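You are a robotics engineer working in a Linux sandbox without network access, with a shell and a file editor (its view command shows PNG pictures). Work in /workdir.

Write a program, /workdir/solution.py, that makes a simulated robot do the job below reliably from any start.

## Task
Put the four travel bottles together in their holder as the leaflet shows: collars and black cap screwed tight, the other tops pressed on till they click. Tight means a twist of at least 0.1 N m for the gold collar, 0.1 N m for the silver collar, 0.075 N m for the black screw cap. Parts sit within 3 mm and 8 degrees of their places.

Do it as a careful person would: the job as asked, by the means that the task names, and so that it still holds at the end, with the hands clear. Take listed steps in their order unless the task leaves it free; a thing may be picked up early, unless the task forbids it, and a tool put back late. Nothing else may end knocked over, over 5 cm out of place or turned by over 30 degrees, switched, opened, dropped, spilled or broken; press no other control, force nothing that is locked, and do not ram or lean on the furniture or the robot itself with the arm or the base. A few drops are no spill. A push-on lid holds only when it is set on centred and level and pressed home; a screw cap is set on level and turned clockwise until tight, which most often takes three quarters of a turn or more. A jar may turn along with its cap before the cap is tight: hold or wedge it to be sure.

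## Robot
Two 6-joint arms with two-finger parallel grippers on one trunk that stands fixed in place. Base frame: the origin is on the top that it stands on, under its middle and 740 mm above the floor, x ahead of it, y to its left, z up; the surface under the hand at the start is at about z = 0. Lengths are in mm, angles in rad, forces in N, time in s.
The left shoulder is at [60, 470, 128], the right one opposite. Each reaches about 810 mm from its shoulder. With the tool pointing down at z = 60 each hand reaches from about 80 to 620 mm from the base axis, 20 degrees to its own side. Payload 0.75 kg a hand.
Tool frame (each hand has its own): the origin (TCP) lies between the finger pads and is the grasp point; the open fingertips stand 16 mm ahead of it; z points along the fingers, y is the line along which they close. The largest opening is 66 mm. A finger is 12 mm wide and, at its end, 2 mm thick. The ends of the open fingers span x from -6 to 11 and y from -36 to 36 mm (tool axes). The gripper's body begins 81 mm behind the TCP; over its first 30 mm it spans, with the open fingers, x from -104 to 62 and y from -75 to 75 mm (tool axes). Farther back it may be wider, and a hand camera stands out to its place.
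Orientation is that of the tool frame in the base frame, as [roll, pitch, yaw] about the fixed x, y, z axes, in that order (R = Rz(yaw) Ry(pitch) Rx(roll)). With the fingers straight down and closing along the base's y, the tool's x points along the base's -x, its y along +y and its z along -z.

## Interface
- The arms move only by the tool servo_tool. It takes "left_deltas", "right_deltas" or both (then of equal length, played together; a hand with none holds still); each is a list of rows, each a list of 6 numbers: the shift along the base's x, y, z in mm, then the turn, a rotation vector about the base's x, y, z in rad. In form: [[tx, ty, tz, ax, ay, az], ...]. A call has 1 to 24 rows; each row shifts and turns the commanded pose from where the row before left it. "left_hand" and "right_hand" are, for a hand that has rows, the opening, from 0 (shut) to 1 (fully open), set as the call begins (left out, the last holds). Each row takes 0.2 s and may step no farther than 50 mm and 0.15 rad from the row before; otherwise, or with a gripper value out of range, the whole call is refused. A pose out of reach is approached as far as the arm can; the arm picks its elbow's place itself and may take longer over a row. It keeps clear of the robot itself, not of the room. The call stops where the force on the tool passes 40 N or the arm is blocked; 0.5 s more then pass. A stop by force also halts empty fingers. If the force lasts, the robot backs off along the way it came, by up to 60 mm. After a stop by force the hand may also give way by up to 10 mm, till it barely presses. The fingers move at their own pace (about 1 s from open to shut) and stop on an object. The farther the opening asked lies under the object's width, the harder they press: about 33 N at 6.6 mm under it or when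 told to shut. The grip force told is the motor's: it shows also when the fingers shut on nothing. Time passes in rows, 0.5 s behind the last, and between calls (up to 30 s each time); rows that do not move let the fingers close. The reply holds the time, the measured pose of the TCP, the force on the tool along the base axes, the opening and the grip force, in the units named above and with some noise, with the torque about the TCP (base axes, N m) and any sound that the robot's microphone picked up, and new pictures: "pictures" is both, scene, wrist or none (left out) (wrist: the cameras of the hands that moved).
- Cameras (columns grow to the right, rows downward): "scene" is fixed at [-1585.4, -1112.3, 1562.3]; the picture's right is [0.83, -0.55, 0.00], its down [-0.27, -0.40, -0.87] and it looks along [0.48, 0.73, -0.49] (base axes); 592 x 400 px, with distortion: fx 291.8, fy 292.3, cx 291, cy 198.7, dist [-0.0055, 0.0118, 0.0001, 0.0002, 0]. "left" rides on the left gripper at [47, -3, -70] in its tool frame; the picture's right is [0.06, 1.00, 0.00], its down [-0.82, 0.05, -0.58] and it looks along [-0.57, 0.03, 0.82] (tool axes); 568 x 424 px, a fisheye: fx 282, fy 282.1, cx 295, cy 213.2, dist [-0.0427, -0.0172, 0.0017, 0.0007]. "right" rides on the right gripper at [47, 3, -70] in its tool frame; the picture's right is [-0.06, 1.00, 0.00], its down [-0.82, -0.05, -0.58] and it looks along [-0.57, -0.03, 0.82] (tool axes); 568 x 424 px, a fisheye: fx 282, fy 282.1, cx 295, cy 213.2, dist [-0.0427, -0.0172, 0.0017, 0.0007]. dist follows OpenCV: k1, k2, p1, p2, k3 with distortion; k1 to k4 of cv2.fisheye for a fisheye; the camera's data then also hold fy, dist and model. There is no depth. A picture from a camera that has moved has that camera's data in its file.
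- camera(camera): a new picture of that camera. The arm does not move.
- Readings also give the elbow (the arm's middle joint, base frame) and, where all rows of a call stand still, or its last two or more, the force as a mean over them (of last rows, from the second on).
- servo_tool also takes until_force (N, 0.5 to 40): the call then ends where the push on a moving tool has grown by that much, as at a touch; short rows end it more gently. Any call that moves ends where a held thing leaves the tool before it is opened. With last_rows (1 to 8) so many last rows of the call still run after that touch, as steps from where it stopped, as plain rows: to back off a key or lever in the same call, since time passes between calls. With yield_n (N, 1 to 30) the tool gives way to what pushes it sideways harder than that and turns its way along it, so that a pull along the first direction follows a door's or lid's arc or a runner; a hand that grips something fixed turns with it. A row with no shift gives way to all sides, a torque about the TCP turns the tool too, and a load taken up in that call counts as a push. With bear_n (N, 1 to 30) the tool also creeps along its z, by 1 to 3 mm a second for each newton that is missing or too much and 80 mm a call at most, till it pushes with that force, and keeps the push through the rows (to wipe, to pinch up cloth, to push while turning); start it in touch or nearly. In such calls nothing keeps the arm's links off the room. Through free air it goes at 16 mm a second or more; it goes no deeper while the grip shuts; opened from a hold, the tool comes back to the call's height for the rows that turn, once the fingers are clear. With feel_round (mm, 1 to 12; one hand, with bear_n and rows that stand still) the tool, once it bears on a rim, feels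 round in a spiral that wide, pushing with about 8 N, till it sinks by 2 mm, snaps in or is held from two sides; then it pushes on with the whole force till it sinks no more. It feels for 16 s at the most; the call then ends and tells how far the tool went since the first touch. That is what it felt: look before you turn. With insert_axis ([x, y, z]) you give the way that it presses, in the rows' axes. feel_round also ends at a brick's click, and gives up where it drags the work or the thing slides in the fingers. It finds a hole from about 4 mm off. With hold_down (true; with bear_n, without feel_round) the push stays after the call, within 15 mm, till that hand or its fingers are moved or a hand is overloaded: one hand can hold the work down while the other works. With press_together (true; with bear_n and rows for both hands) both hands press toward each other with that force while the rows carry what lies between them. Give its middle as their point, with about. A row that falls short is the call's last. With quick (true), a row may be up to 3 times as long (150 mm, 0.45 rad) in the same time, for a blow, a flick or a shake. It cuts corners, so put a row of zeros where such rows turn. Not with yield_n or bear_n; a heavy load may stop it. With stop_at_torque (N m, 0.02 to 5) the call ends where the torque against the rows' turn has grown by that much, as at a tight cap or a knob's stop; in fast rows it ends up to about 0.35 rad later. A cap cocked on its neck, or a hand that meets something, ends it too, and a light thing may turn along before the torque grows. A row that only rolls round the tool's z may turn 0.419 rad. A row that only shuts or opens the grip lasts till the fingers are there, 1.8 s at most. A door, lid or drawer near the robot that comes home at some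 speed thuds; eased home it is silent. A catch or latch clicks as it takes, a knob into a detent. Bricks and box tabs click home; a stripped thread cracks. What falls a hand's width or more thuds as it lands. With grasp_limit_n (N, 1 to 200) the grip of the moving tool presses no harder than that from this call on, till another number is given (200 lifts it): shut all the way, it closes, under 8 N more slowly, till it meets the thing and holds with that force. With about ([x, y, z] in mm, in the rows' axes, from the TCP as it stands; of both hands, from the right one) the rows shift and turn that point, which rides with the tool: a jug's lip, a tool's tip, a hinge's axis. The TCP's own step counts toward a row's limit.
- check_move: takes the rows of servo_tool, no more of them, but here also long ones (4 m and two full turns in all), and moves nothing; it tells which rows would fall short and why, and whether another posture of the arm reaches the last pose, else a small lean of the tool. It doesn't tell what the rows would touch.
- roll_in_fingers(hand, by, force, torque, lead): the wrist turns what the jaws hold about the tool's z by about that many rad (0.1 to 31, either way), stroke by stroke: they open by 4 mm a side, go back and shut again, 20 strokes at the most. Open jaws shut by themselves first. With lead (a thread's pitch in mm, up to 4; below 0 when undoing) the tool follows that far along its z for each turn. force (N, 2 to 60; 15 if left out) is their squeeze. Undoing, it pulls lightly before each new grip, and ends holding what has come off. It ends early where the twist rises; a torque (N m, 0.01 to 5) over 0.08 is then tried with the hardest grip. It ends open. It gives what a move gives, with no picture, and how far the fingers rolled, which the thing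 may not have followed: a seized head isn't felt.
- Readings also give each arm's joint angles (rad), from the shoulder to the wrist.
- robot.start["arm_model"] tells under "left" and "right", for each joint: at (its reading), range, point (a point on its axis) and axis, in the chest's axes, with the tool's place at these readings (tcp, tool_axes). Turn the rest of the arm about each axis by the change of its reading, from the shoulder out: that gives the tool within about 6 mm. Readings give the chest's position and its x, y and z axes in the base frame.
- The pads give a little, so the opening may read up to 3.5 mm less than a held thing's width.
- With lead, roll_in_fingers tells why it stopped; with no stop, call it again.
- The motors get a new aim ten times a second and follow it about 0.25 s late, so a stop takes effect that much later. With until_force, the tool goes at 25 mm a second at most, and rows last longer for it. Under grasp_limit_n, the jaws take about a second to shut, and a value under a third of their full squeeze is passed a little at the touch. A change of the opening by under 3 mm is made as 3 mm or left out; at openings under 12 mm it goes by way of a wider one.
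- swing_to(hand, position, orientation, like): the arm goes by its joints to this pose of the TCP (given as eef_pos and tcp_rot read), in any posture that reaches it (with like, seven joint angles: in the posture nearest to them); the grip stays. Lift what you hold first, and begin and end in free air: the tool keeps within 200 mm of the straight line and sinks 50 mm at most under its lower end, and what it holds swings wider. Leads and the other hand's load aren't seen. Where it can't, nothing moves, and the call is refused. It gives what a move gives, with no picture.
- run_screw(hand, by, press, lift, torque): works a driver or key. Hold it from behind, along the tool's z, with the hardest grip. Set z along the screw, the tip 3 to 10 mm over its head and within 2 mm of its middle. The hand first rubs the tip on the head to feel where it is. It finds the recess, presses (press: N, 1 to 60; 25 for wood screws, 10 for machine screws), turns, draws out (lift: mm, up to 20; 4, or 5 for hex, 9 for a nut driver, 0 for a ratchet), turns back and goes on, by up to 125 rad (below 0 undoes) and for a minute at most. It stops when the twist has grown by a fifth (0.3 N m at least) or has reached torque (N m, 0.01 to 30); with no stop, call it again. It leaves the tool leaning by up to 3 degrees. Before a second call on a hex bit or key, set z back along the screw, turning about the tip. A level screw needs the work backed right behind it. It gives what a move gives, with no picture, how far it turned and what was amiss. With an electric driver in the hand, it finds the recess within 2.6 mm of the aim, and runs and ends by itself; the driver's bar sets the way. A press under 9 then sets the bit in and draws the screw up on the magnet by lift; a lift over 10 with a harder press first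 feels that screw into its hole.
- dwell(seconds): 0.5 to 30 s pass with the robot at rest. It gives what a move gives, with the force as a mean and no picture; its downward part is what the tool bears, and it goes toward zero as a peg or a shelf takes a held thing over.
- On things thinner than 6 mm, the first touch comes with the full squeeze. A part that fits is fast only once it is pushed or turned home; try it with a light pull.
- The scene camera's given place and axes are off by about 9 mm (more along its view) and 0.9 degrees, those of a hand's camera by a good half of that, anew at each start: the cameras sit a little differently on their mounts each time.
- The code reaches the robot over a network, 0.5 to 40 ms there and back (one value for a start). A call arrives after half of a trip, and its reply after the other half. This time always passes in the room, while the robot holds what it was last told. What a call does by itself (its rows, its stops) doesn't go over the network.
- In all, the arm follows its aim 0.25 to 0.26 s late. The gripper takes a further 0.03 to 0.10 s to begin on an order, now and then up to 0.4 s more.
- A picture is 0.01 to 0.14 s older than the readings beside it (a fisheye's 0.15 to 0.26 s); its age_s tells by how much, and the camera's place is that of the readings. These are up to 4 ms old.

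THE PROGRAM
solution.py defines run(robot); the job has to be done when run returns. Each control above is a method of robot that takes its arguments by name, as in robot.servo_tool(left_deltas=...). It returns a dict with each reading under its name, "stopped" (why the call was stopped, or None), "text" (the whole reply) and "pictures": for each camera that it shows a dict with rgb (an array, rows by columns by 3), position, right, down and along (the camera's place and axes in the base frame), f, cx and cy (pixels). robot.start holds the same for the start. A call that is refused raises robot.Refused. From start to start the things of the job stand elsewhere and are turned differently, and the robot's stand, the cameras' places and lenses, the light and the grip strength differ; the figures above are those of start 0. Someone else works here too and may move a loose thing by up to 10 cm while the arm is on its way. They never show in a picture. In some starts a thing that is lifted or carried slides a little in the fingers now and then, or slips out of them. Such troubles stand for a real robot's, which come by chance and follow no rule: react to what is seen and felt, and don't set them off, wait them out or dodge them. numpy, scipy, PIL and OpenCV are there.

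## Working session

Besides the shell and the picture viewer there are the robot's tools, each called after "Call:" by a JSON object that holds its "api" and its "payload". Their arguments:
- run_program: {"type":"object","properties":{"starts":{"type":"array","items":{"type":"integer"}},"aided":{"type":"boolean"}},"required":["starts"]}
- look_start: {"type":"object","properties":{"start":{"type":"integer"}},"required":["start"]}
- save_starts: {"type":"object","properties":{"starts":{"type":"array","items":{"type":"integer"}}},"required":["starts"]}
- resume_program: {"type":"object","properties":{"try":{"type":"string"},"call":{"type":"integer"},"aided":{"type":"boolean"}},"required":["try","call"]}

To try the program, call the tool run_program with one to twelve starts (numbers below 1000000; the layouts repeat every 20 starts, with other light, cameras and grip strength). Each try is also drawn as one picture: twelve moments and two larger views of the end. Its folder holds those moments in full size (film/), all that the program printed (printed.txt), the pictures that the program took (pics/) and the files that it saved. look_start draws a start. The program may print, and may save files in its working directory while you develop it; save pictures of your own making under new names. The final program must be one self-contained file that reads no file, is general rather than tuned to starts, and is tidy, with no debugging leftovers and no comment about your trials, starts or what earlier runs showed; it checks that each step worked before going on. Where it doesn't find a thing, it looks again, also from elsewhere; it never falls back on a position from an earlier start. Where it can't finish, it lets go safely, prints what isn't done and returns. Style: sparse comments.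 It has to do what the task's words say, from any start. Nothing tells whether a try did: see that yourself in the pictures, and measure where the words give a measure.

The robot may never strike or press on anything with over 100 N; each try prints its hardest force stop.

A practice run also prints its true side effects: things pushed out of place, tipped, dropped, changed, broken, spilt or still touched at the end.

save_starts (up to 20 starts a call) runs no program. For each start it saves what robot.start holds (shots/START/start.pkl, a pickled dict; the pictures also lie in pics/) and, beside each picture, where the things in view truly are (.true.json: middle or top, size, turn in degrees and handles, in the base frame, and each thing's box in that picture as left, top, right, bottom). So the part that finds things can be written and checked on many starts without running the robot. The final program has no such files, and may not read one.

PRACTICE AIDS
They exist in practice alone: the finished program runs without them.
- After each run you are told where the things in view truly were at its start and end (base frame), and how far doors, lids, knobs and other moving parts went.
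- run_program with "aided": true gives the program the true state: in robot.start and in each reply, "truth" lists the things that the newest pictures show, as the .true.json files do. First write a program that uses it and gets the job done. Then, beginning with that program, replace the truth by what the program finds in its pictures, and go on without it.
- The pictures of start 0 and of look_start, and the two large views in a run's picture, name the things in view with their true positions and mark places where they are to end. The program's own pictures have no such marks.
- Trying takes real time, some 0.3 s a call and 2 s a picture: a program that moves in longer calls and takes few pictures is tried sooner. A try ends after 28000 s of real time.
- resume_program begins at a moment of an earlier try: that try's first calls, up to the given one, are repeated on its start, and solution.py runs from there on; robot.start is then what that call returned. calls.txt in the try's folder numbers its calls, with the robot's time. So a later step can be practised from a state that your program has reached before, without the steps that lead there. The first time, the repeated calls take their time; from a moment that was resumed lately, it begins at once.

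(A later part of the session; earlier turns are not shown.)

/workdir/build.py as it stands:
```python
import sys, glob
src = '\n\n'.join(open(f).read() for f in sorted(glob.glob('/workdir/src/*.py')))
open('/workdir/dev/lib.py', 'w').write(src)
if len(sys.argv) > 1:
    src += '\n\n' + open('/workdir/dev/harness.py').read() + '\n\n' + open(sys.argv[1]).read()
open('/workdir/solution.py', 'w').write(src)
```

```bash
cd /workdir && python build.py dev/m_job.py && rm -rf /tmp/src_035 && cp -r src /tmp/src_035 && cat src/a_geo.py src/b_shapes.py src/b_things.py src/c_view.py
```

```text
import itertools
import math

import cv2
import numpy as np
from scipy.spatial import ConvexHull
from scipy.spatial.transform import Rotation

# ---------------------------------------------------------------- geometry and arm kinematics

HANDS = ('left', 'right')
SIDE = {'left': -1., 'right': 1.}
OTHER = {'left': 'right', 'right': 'left'}
UP = np.array([0., 0., 1.])
DEG = math.pi / 180
UPPER_ARM, FOREARM, WRIST = (60., 300.), 300., 199.7
JOINT_MIN = np.array([-1.2, -1.1, .36, -2.3, .15, -2.95])
JOINT_MAX = np.array([2.6, 1.17, 2.95, 2.3, 2.13, 2.95])
STROKE = 66.


def rot(w):
    return cv2.Rodrigues(np.asarray(w, float))[0]


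def rotvec(R):
    return Rotation.from_matrix(R).as_rotvec()


def norm(v):
    return np.sqrt((np.asarray(v) ** 2).sum(-1))


def unit(v):
    return np.asarray(v, float) / np.maximum(norm(v), 1e-12)[..., None]


def cross(a, b):
    a, b = np.asarray(a), np.asarray(b)
    return a[..., [1, 2, 0]] * b[..., [2, 0, 1]] - a[..., [2, 0, 1]] * b[..., [1, 2, 0]]


def ramp(x, zero, one):
    return np.clip((x - zero) / (one - zero), 0, 1)


def ry(a):
    c, s = math.cos(a), math.sin(a)
    return np.array([[c, 0, s], [0, 1., 0], [-s, 0, c]])


def rz(a):
    c, s = math.cos(a), math.sin(a)
    return np.array([[c, -s, 0], [s, c, 0], [0, 0, 1.]])


def pose(R=np.eye(3), p=(0, 0, 0)):
    T = np.eye(4)
    T[:3, :3], T[:3, 3] = R, p
    return T


def inv(T):
    return pose(T[:3, :3].T, -T[:3, :3].T @ T[:3, 3])


def apply(T, P):
    return np.asarray(P) @ T[:3, :3].T + T[:3, 3]


def shifted(T, d):
    return pose(T[:3, :3], T[:3, 3] + d)


def nudged(T, twist):
    return pose(rot(twist[3:6]) @ T[:3, :3], T[:3, 3] + twist[:3])


def twist_to(T, goal):
    return np.r_[goal[:3, 3] - T[:3, 3], rotvec(goal[:3, :3] @ T[:3, :3].T)]


def carry_over(lever):
    """Maps a twist about one point to the same twist about the point `lever` away."""
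    A = np.eye(6)
    A[:3, 3:] = cross(np.eye(3), lever).T
    return A


def turn_onto(a, b):
    c = cross(a, b)
    return rot(unit(c) * math.atan2(norm(c), a @ b))


def tool_axes(heading, tilt):
    """Fingers down, leaning forward along `heading` by `tilt`; the camera is behind them."""
    return rz(heading) @ ry(math.pi - tilt)


def shoulder(h):
    return np.array([60., -470. * SIDE[h], 128.])


def chain(h, q):
    """Tool pose, and a point and the axis of each joint."""
    s, base = SIDE[h], shoulder(h)
    R1 = rz(s * q[0])
    elbow = base + R1 @ ry(q[1]) @ np.array([UPPER_ARM[0], 0, UPPER_ARM[1]])
    R3 = R1 @ ry(q[1] + q[2])
    wrist = elbow + FOREARM * R3[:, 2]
    R4 = R3 @ rz(s * q[3])
    R = R4 @ ry(q[4]) @ rz(s * q[5])
    points = np.array([base, base, elbow, wrist, wrist, wrist])
    axes = np.array([s * UP, R1[:, 1], R1[:, 1], s * R3[:, 2], R4[:, 1], s * R[:, 2]])
    return pose(R, wrist + WRIST * R[:, 2]), points, axes


def fk(h, q):
    return chain(h, q)[0]


def jacobian(h, q):
    T, points, axes = chain(h, q)
    return np.r_[cross(axes, T[:3, 3] - points).T, axes.T]


def ik(h, T):
    s, a, b = SIDE[h], math.hypot(*UPPER_ARM), FOREARM
    x, y, z = T[:3, 3] - WRIST * T[:3, 2] - shoulder(h)
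    d = math.sqrt(x * x + y * y + z * z)
    if not 60 < d < a + b:
        return None
    azimuth = math.atan2(y, x)
    upper = math.atan2(math.hypot(x, y), z) - math.acos((a * a + d * d - b * b) / (2 * a * d))
    fore = upper + math.pi - math.acos((a * a + b * b - d * d) / (2 * a * b))
    lift = upper - math.atan2(*UPPER_ARM)
    M = (rz(azimuth) @ ry(fore)).T @ T[:3, :3]
    return np.array([s * azimuth, lift, fore - lift, s * math.atan2(M[1, 2], M[0, 2]),
                     math.acos(min(1, max(-1, M[2, 2]))), s * math.atan2(M[2, 1], -M[2, 0])])


def slack(q):
    """Distance to the nearest joint limit; negative where the posture is not allowed."""
    return -1. if q is None else min((q - JOINT_MIN).min(), (JOINT_MAX - q).min())


def gravity_load(h, q):
    T, points, axes = chain(h, q)
    masses = ((.8, .35 * points[1] + .65 * points[2], 2), (.35, .6 * points[2] + .4 * points[3], 3),
              (.4, .2 * points[2] + .8 * points[3], 4), (.7, points[3] + 85 * T[:3, 2] - 8 * T[:3, 0], 6))
    torque = np.zeros(6)
    for mass, centre, n in masses:
        arm = (centre - points[:n]) / 1000
        torque[:n] += 9.81 * mass * (axes[:n, 1] * arm[:, 0] - axes[:n, 0] * arm[:, 1])
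    return torque
# ---------------------------------------------------------------- shapes

# Colours relative to the table's grey: hue and its spread (degrees), saturation range, brightness range.
LOOKS = {
    'blue': (227, 22, .25, 2, .12, 9), 'green': (132, 35, .25, 2, .10, 9), 'orange': (22, 7, .54, 2, .25, 9),
    'magenta': (342, 12, .45, 2, .25, 9), 'red': (4, 10, .48, 2, .25, 9), 'gold': (52, 11, .25, 2, .15, 9),
    'pink': (348, 18, .25, 2, .35, 9), 'wood': (35, 10, .25, .72, .30, 9), 'black': (0, 999, -1, .35, -1, .72),
    'white': (0, 999, -1, .22, .62, 9), 'silver': (0, 999, -1, .30, .12, 9)}
LOOK_NAMES = list(LOOKS)
LOOK_TABLE = np.array(list(LOOKS.values()), np.float32)
OUTLINE, CREASE, FOOT, RIM = range(4)


def edge_points(a, b, n1, n2, kind, look, slop):
    """Rows of: point, tangent, the two face normals, length, kind of edge, look, and how far off it may lie."""
    length = norm(b - a)
    n = max(1, round(length / 1.5))
    rest = np.r_[(b - a) / length, n1, n2, length / n, kind, LOOK_NAMES.index(look), slop]
    return np.c_[a + np.outer((np.arange(n) + .5) / n, b - a), np.tile(rest, (n, 1))]


class Solid:
    """A convex piece. Without a look it only hides and obstructs."""

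    def __init__(self, points, look=None, slop=.1):
        points = np.array(points, float)
        hull = ConvexHull(points)
        self.planes = np.unique(hull.equations.round(4), axis=0)
        self.corners, self.volume = points[hull.vertices], hull.volume
        self.centre = (points.min(0) + points.max(0)) / 2
        self.radius = norm(points - self.centre).max()
        self.edges = []
        normals = hull.equations[:, :3]
        for i, k in np.argwhere(hull.neighbors > np.arange(len(normals))[:, None]) if look else ():
            n1, n2 = sorted((normals[i], normals[hull.neighbors[i, k]]), key=lambda n: -n[2])
            if n1 @ n2 < .9999:
                a, b = points[np.delete(hull.simplices[i], k)]
                kind = OUTLINE if look != 'wood' else CREASE if n1[2] > .9 else FOOT
                self.edges.append(edge_points(a, b, n1, n2, kind, look, slop + .3 * (kind == FOOT)))


class Shape:
    def __init__(self, *solids, rims=()):
        self.solids = solids
        self.edges = np.vstack([np.zeros((0, 16))] + [e for s in solids for e in s.edges] + list(rims))
        self.corners = np.vstack([s.corners for s in solids])
        self.low, self.high = self.corners.min(0), self.corners.max(0)
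        self.centre = (self.low + self.high) / 2
        self.bulk = np.average([s.centre for s in solids], 0, [s.volume for s in solids])
        self.radius = norm(self.corners - self.centre).max()

    def distance(self, points):
        return np.min([(points @ s.planes[:, :3].T + s.planes[:, 3]).max(1) for s in self.solids], 0)


def ring(z, half, corner=None, n=24):
    corner = half if corner is None else corner
    angle = (np.arange(n) + .5) * 2 * math.pi / n
    around = np.c_[np.cos(angle), np.sin(angle)]
    return np.c_[np.sign(around) * (half - corner) + around * corner * 1.004, np.full(n, z)]


def turned(look, *rings, n=24, slop=.2):
    return Solid(np.vstack([ring(*r, n=n) for r in rings]), look, slop)


def box(x, y, z, look=None):
    return Solid([(a, b, c) for a in x for b in y for c in z], look)


def opening(points, normal, look, slop=.3):
    points = np.array(points, float)
    return np.vstack([edge_points(a, b, normal, points.mean(0) - (a + b) / 2, RIM, look, slop)
                      for a, b in zip(points, np.roll(points, 1, 0))])


def square(y, half, z):
    return [(-half, y - half, z), (half, y - half, z), (half, y + half, z), (-half, y + half, z)]


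def bottle(look, half, corner, shoulder_z, neck_z, top, neck, height):
    return Shape(turned(look, (0, half - .8, corner - .5), (1, half, corner), (shoulder_z, half, corner),
                        (neck_z, top, corner)),
                 turned(look, (neck_z, neck), (height - 1, neck), (height, neck - .7)))


def finger(side):
    frame = [(-1, 0, 16), (8.8, 0, 16), (-1, 1.5, 16), (8.8, 1.8, 16), (-26, 6.8, -52), (-26, 27, -52), (-21, 24, -36),
             (26, 6.8, -51), (26, 27, -51), (19, 24, -35), (-23, 7.4, -58), (24, 7.4, -58), (-23, 27, -58), (24, 27, -58)]
    return Shape(Solid(np.array(frame) * [1, side, 1]), box((-18.5, 18.5), (7.4 * side, 27.5 * side), (-82, -55)))


# Finger edges that the hand's own camera sees against the background: both ends, and the way out of the finger.
JAW_EDGES = np.array([
    [-1.1, -.06, 15.6, -24.06, 6.34, -47.37, -1, 0, 0], [0, -.07, 15.92, 7.5, -.02, 16.02, 0, -1, 1],
    [8.85, 1.97, 15.6, 17.01, 20.2, -25.61, 1, 1, 0], [-18.08, 7.61, -56.62, -18.69, 7.87, -61.58, -1, 0, 0],
    [6.02, 7.43, -55.71, 14.02, 7.49, -55.7, 0, 0, 1], [10.74, 4.55, -42.96, 15.1, 7.09, -48.26, -1, 0, -1]])


def open_jaws(edges):
    rims = []
    for side in (1, -1):
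        for a, b, outward in edges.reshape(-1, 3, 3) * [1, side, 1]:
            apart = np.array([0, side * STROKE / 2, 0])
            rims.append(edge_points(a + apart, b + apart, np.array([1, -side, -1]), outward, RIM, 'black', 0))
    return Shape(box((-1, 1), (-1, 1), (-91, -89)), rims=rims)
FINGERS = {side: finger(side) for side in (1, -1)}
JAWS = open_jaws(JAW_EDGES)
WRIST_PARTS = Shape(box((-30, 45), (-75, 75), (-112, -80)), box((-104, 62), (-28, 28), (-150, -81)),
                    box((-35, 35), (-35, 35), (-215, -112)), box((30, 66), (-22, 22), (-90, -64)))

POCKETS = {'spray bottle': (90, 19), 'dropper bottle': (25, 16), 'roller bottle': (-33, 13),
           'dabber bottle': (-90, 17)}
HOLES = 67.5, 22.5, -22.5, -67.5
HANGS = {'spray pump': 61.5, 'pipette': 57.5, 'glass stopper': 42}
# How many degrees a flange props a lying part up; how far a soft part gives in the grip.
PROPPED = {'spray pump': 7, 'pipette': 5}
GIVE = {'red bulb': 7}


def holder_shape(hx=32, hy=125, top=26, pockets=POCKETS.values()):
    return Shape(box((-hx, hx), (-hy, hy), (0, top), 'wood'),
                 *[box((-11, 11), (s * hy, s * (hy + 22)), (0, 3)) for s in (1, -1)],
                 rims=[opening(square(y, half, top - 1.4), UP, 'wood', .7) for y, half in pockets])


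def rack_shape(hx=16, hy=99, top=70, beam=20, post=8, foot=4.3, fx=24.9, hole=4.6):
    return Shape(box((-hx, hx), (-hy, hy), (top - beam, top), 'wood'), box((-fx, fx), (-hy, hy), (0, foot), 'wood'),
                 *[box((-hx, hx), (s * (hy - post), s * hy), (foot, top - beam), 'wood') for s in (1, -1)],
                 *[box((-11, 11), (s * hy, s * (hy + 22)), (0, 3)) for s in (1, -1)],
                 rims=[opening(ring(top, hole) + [0, -22.5, 0], UP, 'wood')])


HOLDER, RACK = holder_shape(), rack_shape()
LEAFLET = Shape(Solid([(x, y, z) for y in (-210, 210) for x, z in ((0, 0), (193, 265), (193, 0))]))
LEAFLET_BERTH = Shape(Solid([(x, y, z) for y in (-222, 222) for x, z in ((36, 60), (188, 275), (200, 275), (200, 60))]))
STANDING = [(Shape(turned(None, (0, 55), (900, 55), n=12)), np.eye(4))] + [
    (Shape(turned(None, (0, 100), (25, 100), n=12), turned(None, (25, 65), (170, 65), n=12)),
     pose(p=shoulder(h) * [1, 1, 0])) for h in HANDS]
# The wall behind the holder, and the strip along it where other things stand; in the holder's frame.
BACKGROUND = Shape(box((345, 420), (-900, 900), (0, 130)), box((400, 500), (-900, 900), (0, 900)))

# Plan views for the search: height, look, and rectangles (x, y, half x, half y, weight).
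PLANS = {
    'holder': (26, 'wood', [(0, 0, 42, 135, -.5), (0, 0, 32, 125, 1)] + [(0, y, a, a, -1.5) for y, a in POCKETS.values()]),
    'rack': (70, 'wood', [(8, 0, 24, 110, -.8), (0, 0, 16, 99, 1), (0, 0, 7, 80, .2)]),
    'leaflet': (0, 'white', [(-5, 0, 25, 235, -1), (10, 0, 10, 210, 1.5)])}

SHAPES = {
    'spray bottle': bottle('blue', 18, 5.8, 55.8, 60, 15.2, 9.6, 74),
    'dropper bottle': bottle('green', 15, 4.8, 49.7, 54, 12.2, 8.1, 68),
    'roller bottle': bottle('orange', 12, 3.8, 55.7, 60, 9.2, 7.1, 74),
    'dabber bottle': bottle('magenta', 16, 5.2, 35.7, 40, 13.2, 8.1, 54),
    'blue cap': Shape(turned('blue', (0, 16.85), (45.5, 16.85), (46.1, 16.2)), rims=[opening(ring(0, 14), -UP, 'blue')]),
    'gold collar': Shape(turned('gold', (0, 16.5), (1.8, 16.5)), turned('gold', (1.8, 13.6), (12.8, 13.6), (14.3, 12.5)),
                         rims=[opening(ring(14.3, 6.45), UP, 'gold', .15)]),
    'red bulb': Shape(turned('red', (0, 8.2), (21, 9), (26, 8.7), (30.5, 7.3), (33.3, 4)),
                      rims=[opening(ring(0, 4.3), -UP, 'red')]),
    'black screw cap': Shape(turned('black', (0, 11), (29.2, 11), (30, 10.2)), rims=[opening(ring(0, 7.7), -UP, 'silver')]),
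    'silver collar': Shape(turned('silver', (0, 12), (12.8, 12), (14.3, 11.2), slop=.3),
                           rims=[opening(ring(14.3, 4.6), UP, 'silver', .15)]),
    'spray head': Shape(turned('black', (0, 7), (13.3, 7), (13.9, 6.4))),
    'roller ball': Shape(turned('white', (0, 3.2), (1, 3.9), (8, 3.9), slop=.3),
                         turned('white', (8, 6.9), (16, 6.9), (19.7, 5.2), slop=.3),
                         turned('silver', (19.7, 4), (22, 2.8), (23, 1), slop=.5)),
    'spray pump': Shape(turned('white', (0, 1.55), (41, 1.55), n=12), turned(None, (41, 2), (46, 3.4), (61.5, 4)),
                        turned('white', (61.5, 9), (63, 9)), turned('white', (63, 6.05), (76.4, 6.05)),
                        turned('white', (76.4, 2), (85.3, 2), n=12)),
    'pipette': Shape(turned('white', (0, 1), (8, 3.4), (57.5, 3.4), n=12), turned('white', (57.5, 7.5), (59, 7.5)),
                     turned('white', (59, 4.1), (72.7, 4.1), (73.4, 3.4))),
    'glass stopper': Shape(turned('pink', (0, 1.5), (34, 1.5), n=12), turned(None, (34, 4), (42, 4)),
                           turned('pink', (42, 7), (46.6, 8.7), (59, 8.6), (72.2, 2.1)))}
# ---------------------------------------------------------------- pictures

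class Lens:
    def __init__(self, picture):
        self.f = np.array([picture['f'], picture['fy']], np.float32)
        self.c = np.array([picture['cx'], picture['cy']], np.float32)
        self.k = [float(k) for k in picture['dist']]
        self.size = np.array(picture['rgb'].shape[1::-1])

    def bend(self, angle):
        t2, k = np.minimum(angle, 1.2) ** 2, self.k
        return angle * (1 + t2 * (k[0] + t2 * (k[1] + t2 * (k[2] + t2 * k[3]))))

    def project(self, P):
        r = np.hypot(P[..., 0], P[..., 1]) + 1e-9
        return P[..., :2] * (self.bend(np.arctan2(r, P[..., 2])) / r)[..., None] * self.f + self.c

    def rays(self, step):
        flat = (np.dstack(np.meshgrid(*[np.arange(0, n + step, step) for n in self.size])) - self.c) / self.f
        angles = np.linspace(0, 1.6, 300)
        angle = np.interp(norm(flat), self.bend(angles), angles)[..., None]
        return np.dstack([unit(flat) * np.sin(angle), np.cos(angle)])

    def shows(self, uv, margin=4):
        return ((uv > margin) & (uv < self.size - 1 - margin)).all(-1) & (norm(uv - self.c) < .96 * self.f[0] - margin)


def sample(image, uv, how=cv2.INTER_LINEAR):
    uv = uv.astype(np.float32)
    return cv2.remap(image, uv[..., 0], uv[..., 1], how)


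def likeness(hsv, look):
    """0 to 1: how well colours suit a look (a row of LOOK_TABLE, or one row for each row of colours)."""
    hue, spread, s_low, s_high, v_low, v_high = np.asarray(look, np.float32).T[..., None]
    h, s, v = hsv[..., 0], hsv[..., 1], hsv[..., 2]
    off = abs((h + 25 * (s - .3) * (hue == LOOKS['gold'][0]) - hue + 180) % 360 - 180)
    worst = np.minimum.reduce([(spread - off) / 6, (s - s_low) / .12, (s_high - s) / .12,
                               (v - v_low) / .12, (v_high - v) / .12])
    return np.clip(worst + .5, 0, 1)


def to_hsv(colours):
    return cv2.cvtColor(np.maximum(colours, 0).astype(np.float32), cv2.COLOR_RGB2HSV)


class View:
    """A hand camera's picture with the readings of its moment."""

    def __init__(self, picture, h, joints, openings):
        self.rgb, self.lens, self.h, self.joints, self.openings = picture['rgb'], Lens(picture), h, joints, openings
        self.grey = np.full(3, 160, np.float32)

    def balance(self, camera, fallback):
        x, y = np.meshgrid(np.arange(90., 480, 8), np.arange(-500., 500, 8))
        P = apply(inv(camera), np.dstack([x, y, 0 * x]))
        uv = self.lens.project(P)
        colours, seen = sample(self.rgb, uv).astype(np.float32), self.lens.shows(uv, 30)
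        level = colours.max(2)
        seen &= (level > 85) & (colours.min(2) > .8 * level)
        if seen.sum() < 40:
            self.grey = fallback
            return
        colours, weight = colours[seen], norm(P[seen]) ** -3
        order = np.argsort(colours.sum(1))
        middle = colours[order[np.searchsorted(np.cumsum(weight[order]), weight.sum() / 2)]].sum()
        self.grey = np.median(colours[abs(colours.sum(1) / middle - 1) < .08], 0)

    def image(self):
        return cv2.GaussianBlur(self.rgb.astype(np.float32), (0, 0), .6) / self.grey


def crossings(shape, T, points, margin):
    """For sight lines to `points` (camera frame): the share of the way at which each enters the shape."""
    eye, rays = -T[:3, 3] @ T[:3, :3], points @ T[:3, :3]
    entry, directions = np.full(len(points), np.inf), unit(rays)
    for solid in shape.solids:
        to_centre = solid.centre - eye
        near = np.nonzero(to_centre @ to_centre - (directions @ to_centre) ** 2 < (solid.radius + 2 * margin) ** 2)[0]
        if len(near):
            rate = rays[near] @ solid.planes[:, :3].T + 1e-12
            t = (margin - solid.planes[:, :3] @ eye - solid.planes[:, 3]) / rate
            first, last = np.where(rate < 0, t, -np.inf).max(1), np.where(rate > 0, t, np.inf).min(1)
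            entry[near] = np.minimum(entry[near], np.where((first < last) & (first > 0), first, np.inf))
    return entry


def outline(lens, shape, T, others, held=False):
    """The shape's visible edge points: pixel, normal in the picture, its rate with the pose, row in shape.edges.

    Of a held part, edges against the dark fingers are left out.
    """
    E = shape.edges
    toward = unit(-T[:3, 3] @ T[:3, :3] - E[:, :3])
    f1, f2, kind = (E[:, 6:9] * toward).sum(1), (E[:, 9:12] * toward).sum(1), E[:, 13]
    inner = np.where(kind == RIM, f1 > .25, (kind == CREASE) & (f1 > .1) & (f2 > 0))
    broad = np.maximum(f1, f2) > np.where(kind == FOOT, .35, 0)
    rows = np.nonzero(inner | (kind != RIM) & (f1 * f2 < 0) & broad)[0]
    P = apply(T, E[rows, :3])
    across = cross(E[rows, 3:6], toward[rows])
    pixels = E[rows, 12] * norm(across) * lens.f[0] / norm(P) * lens.shows(lens.project(P))
    tally = np.cumsum(pixels) // max(1.5, pixels.sum() / 260)
    keep = np.diff(tally, prepend=0) > 0
    rows, P, across = rows[keep], P[keep], unit(across[keep])
    E, inner = E[rows], inner[rows]
    outward = E[:, 9:12] + E[:, 6:9] * np.where(E[:, 13] == RIM, 0, np.where(inner, -1, 1))[:, None]
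    across = (across * np.sign((across * outward).sum(1))[:, None]) @ T[:3, :3].T
    keep = crossings(shape, T, P + .3 * across * ~inner[:, None], 0) > np.where(inner, 1 - 4 / norm(P), 9)
    for other, place in others:
        keep &= crossings(other, place, P, .8) > (1.5 if held and other in FINGERS.values() else 1 - 1.5 / norm(P))
    P, across, rows = P[keep], across[keep], rows[keep]
    uv = lens.project(P)
    along = unit(lens.project(P + .1 * E[keep, 3:6] @ T[:3, :3].T) - uv)
    normal = along[:, ::-1] * [1, -1]
    scale = ((lens.project(P + .1 * across) - uv) * normal).sum(1) * 10
    rate = across * abs(scale)[:, None]
    return uv, normal * np.sign(scale)[:, None], np.c_[rate, cross(P - T[:3, 3], rate)], rows, inner[keep]


def probe(image, uv, normal, looks, inner, reach):
    """The likeliest edges along each normal: offsets and weights, and how well the colour inside suits."""
    steps = np.arange(-reach - 2, reach + 2.1, .5)
    line = sample(image, uv[:, None] + steps[:, None] * normal[:, None], cv2.INTER_CUBIC)
    hsv = to_hsv(line)
    like = likeness(hsv, LOOK_TABLE[looks])
    slope = norm(line[:, 5:-3] - line[:, 3:-5])
    ratio = (hsv[:, :-8, 2] + .02) / (hsv[:, 8:, 2] + .02)
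    names = np.array(LOOK_NAMES)[looks][:, None]
    differs = np.maximum((1 - like[:, 8:]) * (names != 'black'), np.select(
        [names == 'black', inner[:, None] | (names == 'wood'), names == 'silver', names == 'white'],
        [ramp(ratio, .85, .62), ramp(ratio, 1.04, 1.14), .8 + 0 * ratio, ramp(ratio, .6, 1.15)], 0))
    like = np.maximum(like, (names == 'gold') * ramp(hsv[..., 2], 1.2, 1.35))
    weight = like[:, :-8] * differs * slope / (slope + .06) * ramp(slope, .015, .04)
    weight *= .4 + .6 * slope / (slope.max(1, keepdims=True) + 1e-6)
    weight[:, 1:-1] *= (slope[:, 1:-1] >= slope[:, :-2]) & (slope[:, 1:-1] > slope[:, 2:])
    i, j = np.arange(len(uv))[:, None], np.argsort(-weight[:, 1:-1], axis=1)[:, :4] + 1
    before, peak, after = slope[i, j - 1], slope[i, j], slope[i, j + 1]
    offset = steps[j + 4] + np.clip(.25 * (before - after) / np.minimum(before - 2 * peak + after, -1e-6), -.5, .5)
    return offset, weight[i, j], like[:, len(steps) // 2 - 4]


def likeliest(offset, weight, J, S):
    """The pose step with most edges behind it, out of a grid along the least known directions; and the grid's pitch."""
    values, vectors = np.linalg.eigh(S)
    root = vectors * np.sqrt(np.maximum(values, 0))
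    _, sizes, directions = np.linalg.svd(J @ root / len(J) ** .5, full_matrices=False)
    axes = [np.linspace(-3, 3, n) if n > 1 else [0] for n in np.minimum(2 * (2 * sizes[:3]).astype(int) + 1, (19, 15, 7))]
    grid = np.stack(np.meshgrid(*axes), -1).reshape(-1, 3)
    steps, few = grid @ directions[:3] @ root.T, slice(None, None, 1 + len(J) // 70)
    pitch = max(1., sizes[0] / 4, sizes[1] / 3, sizes[2] / 1.5, sizes[3])
    miss = (offset[few] - (steps @ J[few].T)[..., None]) / pitch
    support = (np.sqrt(weight[few]) / (1 + miss ** 2 / 2) ** 2).max(2).mean(1)
    return steps[np.argmax(support - .006 * (grid ** 2).sum(1))], pitch


class Fit:
    """A shape's pose in the camera frame, drawn onto the edges in the picture from a guess with covariance S.

    Besides the pose it allows for blur that widens the outline, and for a small shift and stretch of the picture.
    """

    def __init__(self, lens, image, shape, guess, S, others, held=False):
        self.quality, self.count, self.surprise, self.T = 0., 0, 0., guess
        prior = np.diag(np.r_[np.zeros(6), .35, .25, .25, .002] ** 2)
        prior[:6, :6] = S
        z, blur = np.zeros(10), None
        for _ in range(6):
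            self.T, at = nudged(guess, z), np.r_[z[:6], np.zeros(4)]
            uv, normal, J, rows, inner = outline(lens, shape, self.T, others, held)
            if len(uv) < 12:
                return
            first = blur is None
            if first:
                blur = float(np.clip(np.sqrt(np.percentile((J @ S * J).sum(1), 90)), 1.6, 12))
            slop = np.hypot(.45, shape.edges[rows, 15] * norm(J[:, :3]))
            J = np.c_[J, ~inner, normal, ((uv - lens.c) * normal).sum(1)]
            looks = shape.edges[rows, 14].astype(int)
            if held:
                looks[looks == LOOK_NAMES.index('white')] = LOOK_NAMES.index('silver')
            offset, weight, inside = probe(image, uv, normal, looks, inner, math.ceil(2.5 * blur + 2))
            if first:
                z[:6], pitch = likeliest(offset, weight, J[:, :6], S)
                blur = min(blur, 1.6 * pitch)
            for sigma in np.hypot(np.outer([1, .8, .6, .45], blur), slop):
                miss = (offset - (J @ (z - at))[:, None]) / sigma[:, None]
                w = weight / (1 + miss ** 2 / 6) ** 3.5
                total = w.sum(1)
                target = (w * offset).sum(1) / (total + 1e-9)
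                trust = total / (total + .1) * min(1, 100 / len(uv)) / sigma ** 2
                A, b = (J.T * trust) @ J, J.T @ (trust * target)
                z = prior @ np.linalg.solve(np.eye(10) + A @ prior, b + A @ at)
            if blur <= .8 and abs(J[:, :6] @ (z - at)[:6]).max() < .7:
                break
            blur = max(.8, .45 * blur)
        gain = A[:6, 6:] @ np.linalg.inv(A[6:, 6:] + np.linalg.inv(prior[6:, 6:]))
        self.information, self.pull = A[:6, :6] - gain @ A[6:, :6], b[:6] - gain @ b[6:]
        miss = (offset - (J @ (z - at))[:, None]) / np.hypot(slop, .9)[:, None]
        self.found = (ramp(weight, .03, .2) * np.exp(-.5 * miss ** 2)).max(1)
        self.rows, self.count = rows, len(rows)
        self.quality, self.filled = self.found.mean(), inside.mean()
        self.surprise = float(z[:6] @ np.linalg.solve(S + 1e-8 * np.eye(6), z[:6]))
```

```bash
cd /workdir && cat src/d_scene.py src/d_search.py src/d_sight.py
```

```text
# ---------------------------------------------------------------- where things and hands truly are

# For each arm: joint zeros, joint flex under load, base pose, camera mount, and what the model leaves out.
ZERO, FLEX, BASE, MOUNT, REST = slice(0, 6), slice(6, 10), slice(10, 16), slice(16, 22), slice(22, 28)
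ARM_SIGMA = np.r_[np.array([1.5, 1.2, 1.2, 4, 1.5, 2.5, .4, .8, 1, 1]) * DEG, 3, 3, 2, [.4 * DEG] * 3,
                  5, 5, 5, [.9 * DEG] * 3, .7, .7, .7, [.2 * DEG] * 3]


def spread(shift, turn):
    """Covariance of a pose from its deviations in mm and degrees."""
    return np.diag(np.r_[np.broadcast_to(shift, 3), np.broadcast_to(turn, 3) * DEG] ** 2)


def both(R):
    return np.kron(np.eye(2), R)


class Body:
    """T is the pose on the table, or in the tool's frame while a hand holds it; None while it is lost."""

    def __init__(self, name, shape):
        self.name, self.shape, self.T, self.hand, self.at = name, shape, None, None, None


class Scene:
    """One Kalman filter over both arms' errors and all bodies' poses."""

    def __init__(self, link, bodies):
        self.link, self.bodies = link, bodies
        self.at = {h: slice(28 * i, 28 * i + 28) for i, h in enumerate(HANDS)}
        for i, body in enumerate(bodies):
            body.at = slice(56 + 6 * i, 62 + 6 * i)
        self.x = np.zeros(56)
        self.P = np.diag(np.r_[ARM_SIGMA, ARM_SIGMA, np.zeros(6 * len(bodies))] ** 2)
        self.seen_from = {h: link.joints(h) for h in HANDS}
        self.mounts, self.grey = {}, {h: np.full(3, 160, np.float32) for h in HANDS}
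        self.jaws = {h: Body('jaws', JAWS) for h in HANDS}
        for h in HANDS:
            picture, reply = link.reply['pictures'][h], link.reply
            u, _, vt = np.linalg.svd(np.array([picture['right'], picture['down'], picture['along']]).T)
            tool = pose(Rotation.from_euler('xyz', reply[h + '_tcp_rot']).as_matrix(), reply[h + '_eef_pos'])
            self.mounts[h] = inv(tool) @ pose(u @ vt, picture['position'])
            self.jaws[h].T, self.jaws[h].hand = np.eye(4), h

    def kept(self, h, q):
        moved = norm(q - self.seen_from[h])
        return math.exp(-(moved + .03 * (moved > 0)) / .4)

    def tool(self, h, q=None):
        """The true tool pose at these joint readings, and its rate with the state."""
        q = self.link.joints(h) if q is None else q
        x, load, kept = self.x[self.at[h]], gravity_load(h, q)[1:5], self.kept(h, q)
        true = q + x[ZERO] + np.r_[0, x[FLEX] * load, 0]
        T, rates = shifted(fk(h, true), -shoulder(h)), jacobian(h, true)
        J = np.zeros((6, len(self.P)))
        J[:, self.at[h]] = np.c_[rates, rates[:, 1:5] * load, carry_over(T[:3, 3]), np.zeros((6, 6)), kept * np.eye(6)]
        return nudged(pose(rot(x[BASE][3:]), shoulder(h) + x[BASE][:3]) @ T, kept * x[REST]), J

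    def joints_for(self, h, goal):
        """The readings at which the true tool stands at `goal`; None if out of reach."""
        x = self.x[self.at[h]]
        goal = shifted(inv(pose(rot(x[BASE][3:]), shoulder(h) + x[BASE][:3])) @ goal, shoulder(h))
        q = ik(h, goal)
        for _ in range(2):
            if q is None:
                return None
            true = ik(h, nudged(goal, -self.kept(h, q) * x[REST]))
            q = None if true is None else true - x[ZERO] - np.r_[0, x[FLEX] * gravity_load(h, q)[1:5], 0]
        return q if slack(q) > 0 else None

    def riding(self, h, q, T, at):
        tool, J = self.tool(h, q)
        J = carry_over(tool[:3, :3] @ T[:3, 3]) @ J
        if at:
            J[:, at] += both(tool[:3, :3])
        return tool @ T, J

    def mount(self, h):
        return nudged(self.mounts[h], self.x[self.at[h]][MOUNT])

    def camera(self, view):
        first = self.at[view.h].start + MOUNT.start
        return self.riding(view.h, view.joints[view.h], self.mount(view.h), slice(first, first + 6))

    def placed(self, body, view=None):
        if body.hand:
            return self.riding(body.hand, view and view.joints[body.hand], body.T, body.at)
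        J = np.zeros((6, len(self.P)))
        J[:, body.at] = np.eye(6)
        return body.T, J

    def relative(self, view, body):
        (C, JC), (T, JT) = self.camera(view), self.placed(body, view)
        return inv(C) @ T, both(C[:3, :3].T) @ (JT - carry_over(T[:3, 3] - C[:3, 3]) @ JC)

    def put(self, body, T, noise, J=None, hand=None):
        """Gives the body a new pose whose error is J times the state's error, plus noise."""
        J = np.zeros((6, len(self.P))) if J is None else J
        rows = J @ self.P
        own = rows @ J.T + noise
        self.P[body.at], self.P[:, body.at] = rows, rows.T
        self.P[body.at, body.at] = own
        body.T, body.hand = T, hand

    def put_on(self, body, parent, T, noise):
        J = carry_over(parent.T[:3, :3] @ T[:3, 3]) @ self.placed(parent)[1]
        self.put(body, parent.T @ T, noise, J)

    def put_in_hand(self, body, h, noise):
        self.arrive(h, self.link.joints(h))
        (tool, JH), (T, JT) = self.tool(h), self.placed(body)
        J = both(tool[:3, :3].T) @ (JT - carry_over(T[:3, 3] - tool[:3, 3]) @ JH)
        self.put(body, inv(tool) @ T, noise, J, h)

    def let_go(self, body, noise):
        self.arrive(body.hand, self.link.joints(body.hand))
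        T, J = self.placed(body)
        self.put(body, T, noise, J)

    def know(self, body, H, miss, sigma):
        """Takes in that H times a twist of the body's pose should be `miss`."""
        PH = self.P[:, body.at] @ H.T
        gain = PH @ np.linalg.inv(H @ PH[body.at] + np.diag(np.square(sigma)))
        self.move_by(gain @ miss)
        self.P = self.P - gain @ PH.T

    def arrive(self, h, q):
        kept, first = self.kept(h, q), self.at[h].start + REST.start
        rest = slice(first, first + 6)
        self.x[rest] *= kept
        self.P[rest] *= kept
        self.P[:, rest] *= kept
        self.P[rest, rest] += np.diag((1 - kept ** 2) * ARM_SIGMA[REST] ** 2)
        self.seen_from[h] = q

    def view(self, h, picture):
        view = View(picture, h, {k: self.link.joints(k) for k in HANDS}, {k: self.link.opening(k) for k in HANDS})
        view.balance(self.camera(view)[0], self.grey[h])
        self.grey[h] = view.grey
        return view

    def hands_in(self, view):
        for h in HANDS:
            tool = self.tool(h, view.joints[h])[0]
            for side, shape in FINGERS.items():
                yield shape, tool @ pose(p=(0, side * view.openings[h] / 2, 0))
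            if h != view.h:
                yield WRIST_PARTS, tool

    def others(self, view, body=None):
        """Everything else that can be in the way of the view, in the camera's frame."""
        into = inv(self.camera(view)[0])
        shapes = [(b.shape, self.placed(b, view)[0]) for b in self.bodies if b is not body and b.T is not None]
        return [(shape, into @ T) for shape, T in shapes + list(self.hands_in(view))]

    def fit(self, view, image, body, noise=0.):
        self.arrive(view.h, view.joints[view.h])
        T, H = self.relative(view, body)
        into = both(T[:3, :3] @ body.T[:3, :3].T)
        S = H @ self.P @ H.T + into @ (noise + np.zeros((6, 6))) @ into.T
        others = [] if body.shape is JAWS else self.others(view, body)
        return Fit(view.lens, image, body.shape, T, S, others, body.hand == view.h)

    def move_by(self, step):
        self.x = self.x + step[:56]
        for body in self.bodies:
            if body.T is not None and step[body.at].any():
                body.T = nudged(body.T, step[body.at])

    def mismatch(self, view, body, fit):
        """Chi-square of a fit against the scene as it stands."""
        T, H = self.relative(view, body)
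        A, pull = fit.information, fit.pull - fit.information @ twist_to(fit.T, T)
        return pull @ np.linalg.solve(A + A @ H @ self.P @ H.T @ A + np.linalg.inv(spread(3, 10)), pull)

    def absorb(self, view, body, fit):
        self.arrive(view.h, view.joints[view.h])
        total = np.zeros(len(self.P))
        for _ in range(4):
            T, H = self.relative(view, body)
            PH = self.P @ H.T
            gain = PH @ np.linalg.inv(np.eye(6) + fit.information @ H @ PH)
            step = gain @ (fit.pull - fit.information @ (twist_to(fit.T, T) - H @ total)) - total
            total += step
            self.move_by(step)
            if norm((H @ step)[3:]) < .01:
                break
        self.P = self.P - gain @ fit.information @ PH.T
        self.P = (self.P + self.P.T) / 2

    def memo(self):
        return self.x.copy(), self.P.copy(), dict(self.seen_from), [(b.T, b.hand) for b in self.bodies]

    def restore(self, memo):
        self.x, self.P, self.seen_from = memo[0].copy(), memo[1].copy(), dict(memo[2])
        for body, (T, hand) in zip(self.bodies, memo[3]):
            body.T, body.hand = T, hand
# ---------------------------------------------------------------- finding things

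CELL = 3.
GRID = np.dstack(np.meshgrid(np.arange(-45, 720, CELL), np.arange(-600, 600, CELL), indexing='ij')).astype(np.float32)


def main_look(shape):
    return LOOK_NAMES[int(np.median(shape.edges[:, 14]))]


class Search:
    """Lays the views over one another on a level plane, leaving out what known things cover."""

    def __init__(self, scene, views):
        self.scene, self.views = scene, views
        self.cameras = [scene.camera(view)[0] for view in views]
        self.rays = {view.h: view.lens.rays(3) for view in views}
        self.free = []
        for view, camera in zip(views, self.cameras):
            self.free.append(np.ones(self.rays[view.h].shape[:2], np.uint8))
            for shape, T in scene.others(view) + [(shape, inv(camera) @ T) for shape, T in STANDING]:
                self.cover(len(self.free) - 1, shape, T)

    def cover(self, i, shape, T):
        rays = self.rays[self.views[i].h]
        self.free[i] &= np.isinf(crossings(shape, T, rays.reshape(-1, 3), 3.)).reshape(rays.shape[:2])

    def exclude(self, body):
        for i, camera in enumerate(self.cameras):
            self.cover(i, body.shape, inv(camera) @ body.T)

    def layers(self, z):
        for view, camera, free in zip(self.views, self.cameras, self.free):
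            into = inv(camera).astype(np.float32)
            P = GRID @ into[:3, :2].T + (into[:3, 2] * np.float32(z) + into[:3, 3])
            uv = view.lens.project(P)
            weight = view.lens.shows(uv) * sample(free, uv / 3, cv2.INTER_NEAREST) * (norm(P) / 300) ** -3
            yield to_hsv(sample(view.rgb, uv) / view.grey), weight

    def evidence(self, z, look, rule=None):
        """How much each cell looks like `look`, and how well it is seen."""
        total, seen = 0, 0
        for hsv, weight in self.layers(z):
            like = likeness(hsv, LOOKS[look])
            if rule:
                like = like * rule(hsv[..., 2], like * weight)
            total, seen = total + like * weight, seen + weight
        return total / (seen + .02), seen / (seen + .05)

    def fixture(self, body, scales=(1.,)):
        """The best match of the body's plan view: score, pose, scale."""
        z, look, rectangles = PLANS[body.name]
        like, seen = self.evidence(z, look, brightest if look == 'wood' else lambda v, _: ramp(v, 1.05, 1.2))
        field, best = ((2 * like - 1) * seen).astype(np.float32), (-np.inf,)
        x, y = np.meshgrid(np.arange(-70, 71, CELL), np.arange(-240, 241, CELL), indexing='ij')
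        for yaw in np.arange(-10, 11, 2) * DEG:
            for scale in scales:
                u, v = (x * math.cos(yaw) + y * math.sin(yaw)) / scale, (y * math.cos(yaw) - x * math.sin(yaw)) / scale
                plan = np.zeros(x.shape, np.float32)
                for cx, cy, hx, hy, weight in rectangles:
                    plan[(abs(u - cx) < hx) & (abs(v - cy) < hy)] = weight
                score = cv2.filter2D(field, -1, plan / abs(plan).sum(), borderType=cv2.BORDER_CONSTANT)
                if score.max() > best[0]:
                    spot = GRID[np.unravel_index(score.argmax(), score.shape)]
                    best = score.max(), pose(rz(yaw), [*spot, 0]), scale
        return best

    def spots(self, part, z, size):
        """Places that look like the part, the likeliest first."""
        look = main_look(part.shape)
        rules = {'white': lambda v, _: ramp(against_ground(v), 1.03, 1.12),
                 'silver': lambda v, _: ramp(abs(against_ground(v) - 1), .1, .25)}
        like = self.evidence(z, look, rules.get(look))[0].astype(np.float32)
        near, far = (cv2.GaussianBlur(like, (0, 0), k * size / CELL) for k in (.3, 1.))
        score = near - far
        peaks = np.argwhere((score == cv2.dilate(score, np.ones((7, 7)))) & (score > .06))
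        return sorted(((score[i, j], GRID[i, j]) for i, j in peaks), key=lambda p: -p[0])


def brightest(v, weight):
    strong = weight > .1 * weight.max()
    return ramp(v / np.percentile(v[strong], 80), .65, .8) if strong.any() else 0


def against_ground(v):
    return v * 128 / np.maximum(cv2.medianBlur(np.clip(v * 128, 0, 255).astype(np.uint8), 19), 1)
# A stance is the angle of a part's axis from the upright.
UPRIGHT, LYING, INVERTED, LEANING = 0, 90, 180, (20, 45, 70, 110)
ROLLING = 'blue cap', 'black screw cap', 'red bulb', 'roller ball'


class Part(Body):
    """Its origin is the middle of its lower end, and its z points to its upper end."""

    def __init__(self, name, shape, stance):
        super().__init__(name, shape)
        self.usual, self.square = stance, name in POCKETS
        self.height, self.width = shape.high[2], 2 * shape.high[0]
        self.foot = 2 * shape.corners[shape.corners[:, 2] < .5, 0].max()
        self.home = None
        self.lose(None)

    def lose(self, T):
        self.hint = None if T is None else apply(T, self.shape.centre)
        self.T, self.hand, self.on, self.fast, self.sure, self.tries = None, None, None, False, False, 0
        self.twists, self.turned, self.stalls, self.pressed = [], 0., 0, False

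    @property
    def stance(self):
        return UPRIGHT if self.T[2, 2] > .75 else INVERTED if self.T[2, 2] < -.75 else LYING

    @property
    def middle(self):
        return apply(self.T, self.shape.centre)

    @property
    def stances(self):
        """Those to look for, once it may have fallen."""
        return sorted((UPRIGHT, LYING, INVERTED), key=lambda s: s != self.usual) + list(LEANING if self.home else ())

    def grounded(self, R, spot):
        return pose(R, np.r_[spot - (R @ self.shape.centre)[:2], -(self.shape.corners @ R[2]).min()])

    def resting(self, stance, spot, yaw, roll=0.):
        slope = stance - PROPPED.get(self.name, 0) * (stance == LYING)
        return self.grounded(rz(yaw) @ ry(slope * DEG) @ rz(roll), spot)

    def doubt(self, T, shift, turn, about=None):
        """Covariance of the pose, from deviations about the part's middle or another point."""
        A = carry_over(T[:3, 3] - (apply(T, self.shape.centre) if about is None else about))
        return A @ spread(shift, turn) @ A.T

    def guesses(self, stance, spot):
        tipped = stance not in (UPRIGHT, INVERTED)
        yaws = range(0, 360, 30) if tipped else range(0, 90, 18) if self.square else [0]
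        rise, tilt = (4, 9) if stance in LEANING else (.2, .2)
        for yaw, roll in itertools.product(yaws, (0, 45) if tipped and self.square else [0]):
            T = self.resting(stance, spot, yaw * DEG, roll * DEG)
            T = shifted(T, T[:3, :3] @ (self.shape.centre - self.shape.bulk) * [1, 1, 0])
            yield T, self.doubt(T, (4, 4, rise), (tilt, tilt, 12 * (len(yaws) > 1)))


class Sight:
    """Finds things in the pictures and keeps the scene up to date."""

    def __init__(self, link):
        self.holder, self.rack, self.leaflet = Body('holder', HOLDER), Body('rack', RACK), Body('leaflet', LEAFLET)
        self.parts = {name: Part(name, shape, LYING if name in (*ROLLING, *HANGS) else UPRIGHT)
                      for name, shape in SHAPES.items()}
        self.scene = Scene(link, [self.holder, self.rack, self.leaflet, *self.parts.values()])

    def track(self, view, body, image=None, leeway=None, least=.55):
        """Takes the body's place in this picture into the scene. It may have moved by `leeway` since last seen."""
        scene, image = self.scene, view.image() if image is None else image
        fit, moved = scene.fit(view, image, body), False
        if leeway is not None and fit.count and (fit.quality < .85 or fit.surprise > 40):
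            loose = scene.fit(view, image, body, leeway)
            gain = loose.count * loose.quality / (fit.count * fit.quality + 1)
            if fit.surprise < 40:
                moved = loose.quality > fit.quality + .15 and gain > 1.15
            else:
                moved = loose.quality > fit.quality - .05 and loose.count > .7 * fit.count
            fit = loose if moved else fit
        fit.taken = fit.count >= 12 and fit.quality > least and fit.surprise < 40
        if fit.taken:
            if leeway is not None and (moved or scene.mismatch(view, body, fit) > 22):
                self.loosen(body, leeway)
            scene.absorb(view, body, fit)
        return fit

    def loosen(self, body, noise):
        """The body may have moved, with all that is on it."""
        rows = np.zeros((len(self.scene.P), 6))
        for part in [body] + [p for p in self.parts.values() if p.on is body]:
            rows[part.at] = carry_over(part.T[:3, 3] - body.T[:3, 3])
        self.scene.P += rows @ noise @ rows.T

    def tell_ends(self, view, part):
        """Turns the part end for end if its outline, or the rim of its mouth, fits better so."""
        scene, image, scores = self.scene, view.image(), []
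        poses = part.T, part.T @ pose(ry(math.pi), part.height * UP)
        if part.stance == LYING:
            poses = part.T, pose(p=part.middle) @ pose(rz(math.pi)) @ pose(p=-part.middle) @ part.T
        doubts = [part.doubt(T, (2, 2, .2), (0, 0, 3)) for T in poses]
        for part.T, doubt in zip(poses, doubts):
            fit = scene.fit(view, image, part, doubt)
            rim = part.shape.edges[fit.rows, 13] == RIM if fit.count else np.zeros(0, bool)
            scores.append(fit.quality + (fit.found[rim].mean() if rim.sum() > 12 else .42))
        part.T = poses[0]
        if scores[1] > scores[0]:
            scene.put(part, poses[1], doubts[1])
            self.track(view, part, image)

    def calibrate(self, views):
        """Finds the holder, and from it each arm's errors. False unless both cameras have seen it well."""
        scene, holder, found = self.scene, self.holder, []
        for view in views:
            search = Search(scene, [view])
            score, T, scale = search.fixture(holder, (.92, 1, 1.08))
            if score > .2:
                camera = search.cameras[0]
                T = shifted(T, (camera[:3, 3] - T[:3, 3] - 26 * UP) * (1 - 1 / scale))
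                fit = Fit(view.lens, view.image(), HOLDER, inv(camera) @ T, spread(5, 3), scene.others(view))
                if fit.quality > .65 and fit.count > 120:
                    found.append((view, fit, (camera @ fit.T)[:2, 3]))
        spot = np.median([f[2] for f in found] or [(0, 0)], 0)
        found = [f for f in found if norm(f[2] - spot) < 90]
        if any(sum(f[0].h == h for f in found) < 2 for h in HANDS):
            return False
        scene.put(holder, pose(p=[*spot, 0]), spread((50, 50, 0), (0, 0, 5)))
        for h in HANDS:
            for view in [v for v in views if v.h == h][:3]:
                self.track(view, scene.jaws[h])
        prior = scene.P.copy()
        for view, fit, _ in found:
            soft = np.linalg.inv(np.eye(6) + fit.information @ spread(1, 1.5))
            fit.information, fit.pull = soft @ fit.information, soft @ fit.pull
            scene.absorb(view, holder, fit)
        for _ in range(2):
            fits = [(view, scene.fit(view, view.image(), holder, spread(1, .3))) for view in views]
            scene.P = prior.copy()
            for view, fit in fits:
                if fit.quality > .6 and fit.count > 60:
                    scene.absorb(view, holder, fit)
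        return True

    def find_rack(self, views):
        score, T, _ = Search(self.scene, views).fixture(self.rack)
        if score > .3:
            self.scene.put(self.rack, T, spread((4, 4, 0), (0, 0, 2)))
            if sum(self.track(view, self.rack).taken for view in self.nearest(views, T[:3, 3], 8)) < 2:
                self.rack.T = None
        return self.rack.T is not None

    def find_leaflet(self, views):
        score, T, _ = Search(self.scene, views).fixture(self.leaflet)
        if score > .3:
            self.scene.put(self.leaflet, T, spread(0, 0))
        return self.leaflet.T is not None

    def nearest(self, views, point, n):
        ranked = []
        for view in views:
            P = apply(inv(self.scene.camera(view)[0]), point)
            hidden = any(crossings(shape, T, P[None], 2.)[0] < .6 for shape, T in self.scene.others(view))
            if view.lens.shows(view.lens.project(P), 15) and not hidden:
                ranked.append((norm(P) / unit(P)[2] ** .5, view))
        return [view for _, view in sorted(ranked, key=lambda r: r[0])[:n]]

    def try_poses(self, part, views, guesses):
        """How well the part fits in the best of these poses at one spot, and the scene as it would then be."""
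        scene, memo, ranked = self.scene, self.scene.memo(), []
        views, best = self.nearest(views, apply(guesses[0][0], part.shape.centre), 4), (0., None)
        images = [view.image() for view in views]
        for T, noise in guesses if views else ():
            scene.put(part, T, noise)
            fit = scene.fit(views[0], images[0], part)
            ranked.append((fit.count and fit.quality + .3 * fit.filled - .002 * fit.surprise, T, noise))
        for _, T, noise in sorted(ranked, key=lambda r: -r[0])[:3]:
            scene.restore(memo)
            scene.put(part, T, noise)
            fits = [self.track(view, part, image, least=.4) for view, image in zip(views, images)]
            score = sum(f.count ** .5 * f.quality * ramp(f.filled, .2, .6) * math.exp(-f.surprise / 100)
                        for f in fits if f.count) / (1 + sum(f.count ** .5 for f in fits))
            if score > best[0]:
                best = score, scene.memo()
        scene.restore(memo)
        return best

    def is_there(self, part, views):
        """Whether a loose part still shows where it was."""
        return self.try_poses(part, views, [(part.T, part.doubt(part.T, (2, 2, .2), (.2, .2, 4)))])[0] > .6

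    def candidates(self, part, search, stances):
        """Groups of poses to try, each with what the part would stand on, and how unlikely that is."""
        for y in HOLES if part.name in HANGS else ():
            T = self.rack.T @ pose(p=(0, y, RACK.high[2] - HANGS[part.name]))
            if all(norm(other.T[:2, 3] - T[:2, 3]) > 15 for other in self.parts.values() if other.on is self.rack):
                yield [(T, part.doubt(T, (2, 2, .5), (1, 1, 0)))], self.rack, 0
        if part.home:
            T, base = part.home
            yield [(T, part.doubt(T, (1, 1, 2), (1, 1, 0)))], base, 0
            tipped = [T @ pose(rz(yaw * DEG) @ ry(50 * DEG), -2 * UP) for yaw in range(0, 360, 30)]
            yield [(T, part.doubt(T, 2, 10)) for T in tipped], None, .04
        leaflet = [] if self.leaflet.T is None else [(LEAFLET, self.leaflet.T)]
        for stance, level in itertools.product(stances, (0, HOLDER.high[2])[:1 + bool(part.home)]):
            z = level + apply(part.resting(stance, (0, 0), 0), part.shape.centre)[2]
            spots = search.spots(part, z, part.width)
            for strength, spot in spots[:16 if stance == part.usual else 2 if stance in LEANING else 6]:
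                borne = not level or HOLDER.distance(apply(inv(self.holder.T), [[*spot, 20]]))[0] < 2
                if strength > .35 * spots[0][0] and borne and distance_to(np.array([[*spot, z]]), leaflet, 12)[0] == 12:
                    guesses = [(shifted(T, level * UP), doubt) for T, doubt in part.guesses(stance, spot)]
                    yield guesses, None, .12 * (stance == INVERTED) + .08 * (stance in LEANING)

    def find(self, part, search, stances, least):
        """Puts the part where it fits best, if that is good enough; else notes that spot as worth a closer look."""
        best = .4, 0., None, None
        for guesses, on, penalty in self.candidates(part, search, stances):
            score, memo = self.try_poses(part, search.views, guesses)
            if score - penalty > best[0]:
                best, part.hint = (score - penalty, score, memo, on), apply(guesses[0][0], part.shape.centre)
            if best[0] > .85:
                break
        _, score, memo, on = best
        if score > least - .08 * part.square:
            self.scene.restore(memo)
            part.on = on
            search.exclude(part)
        return part.T is not None
```

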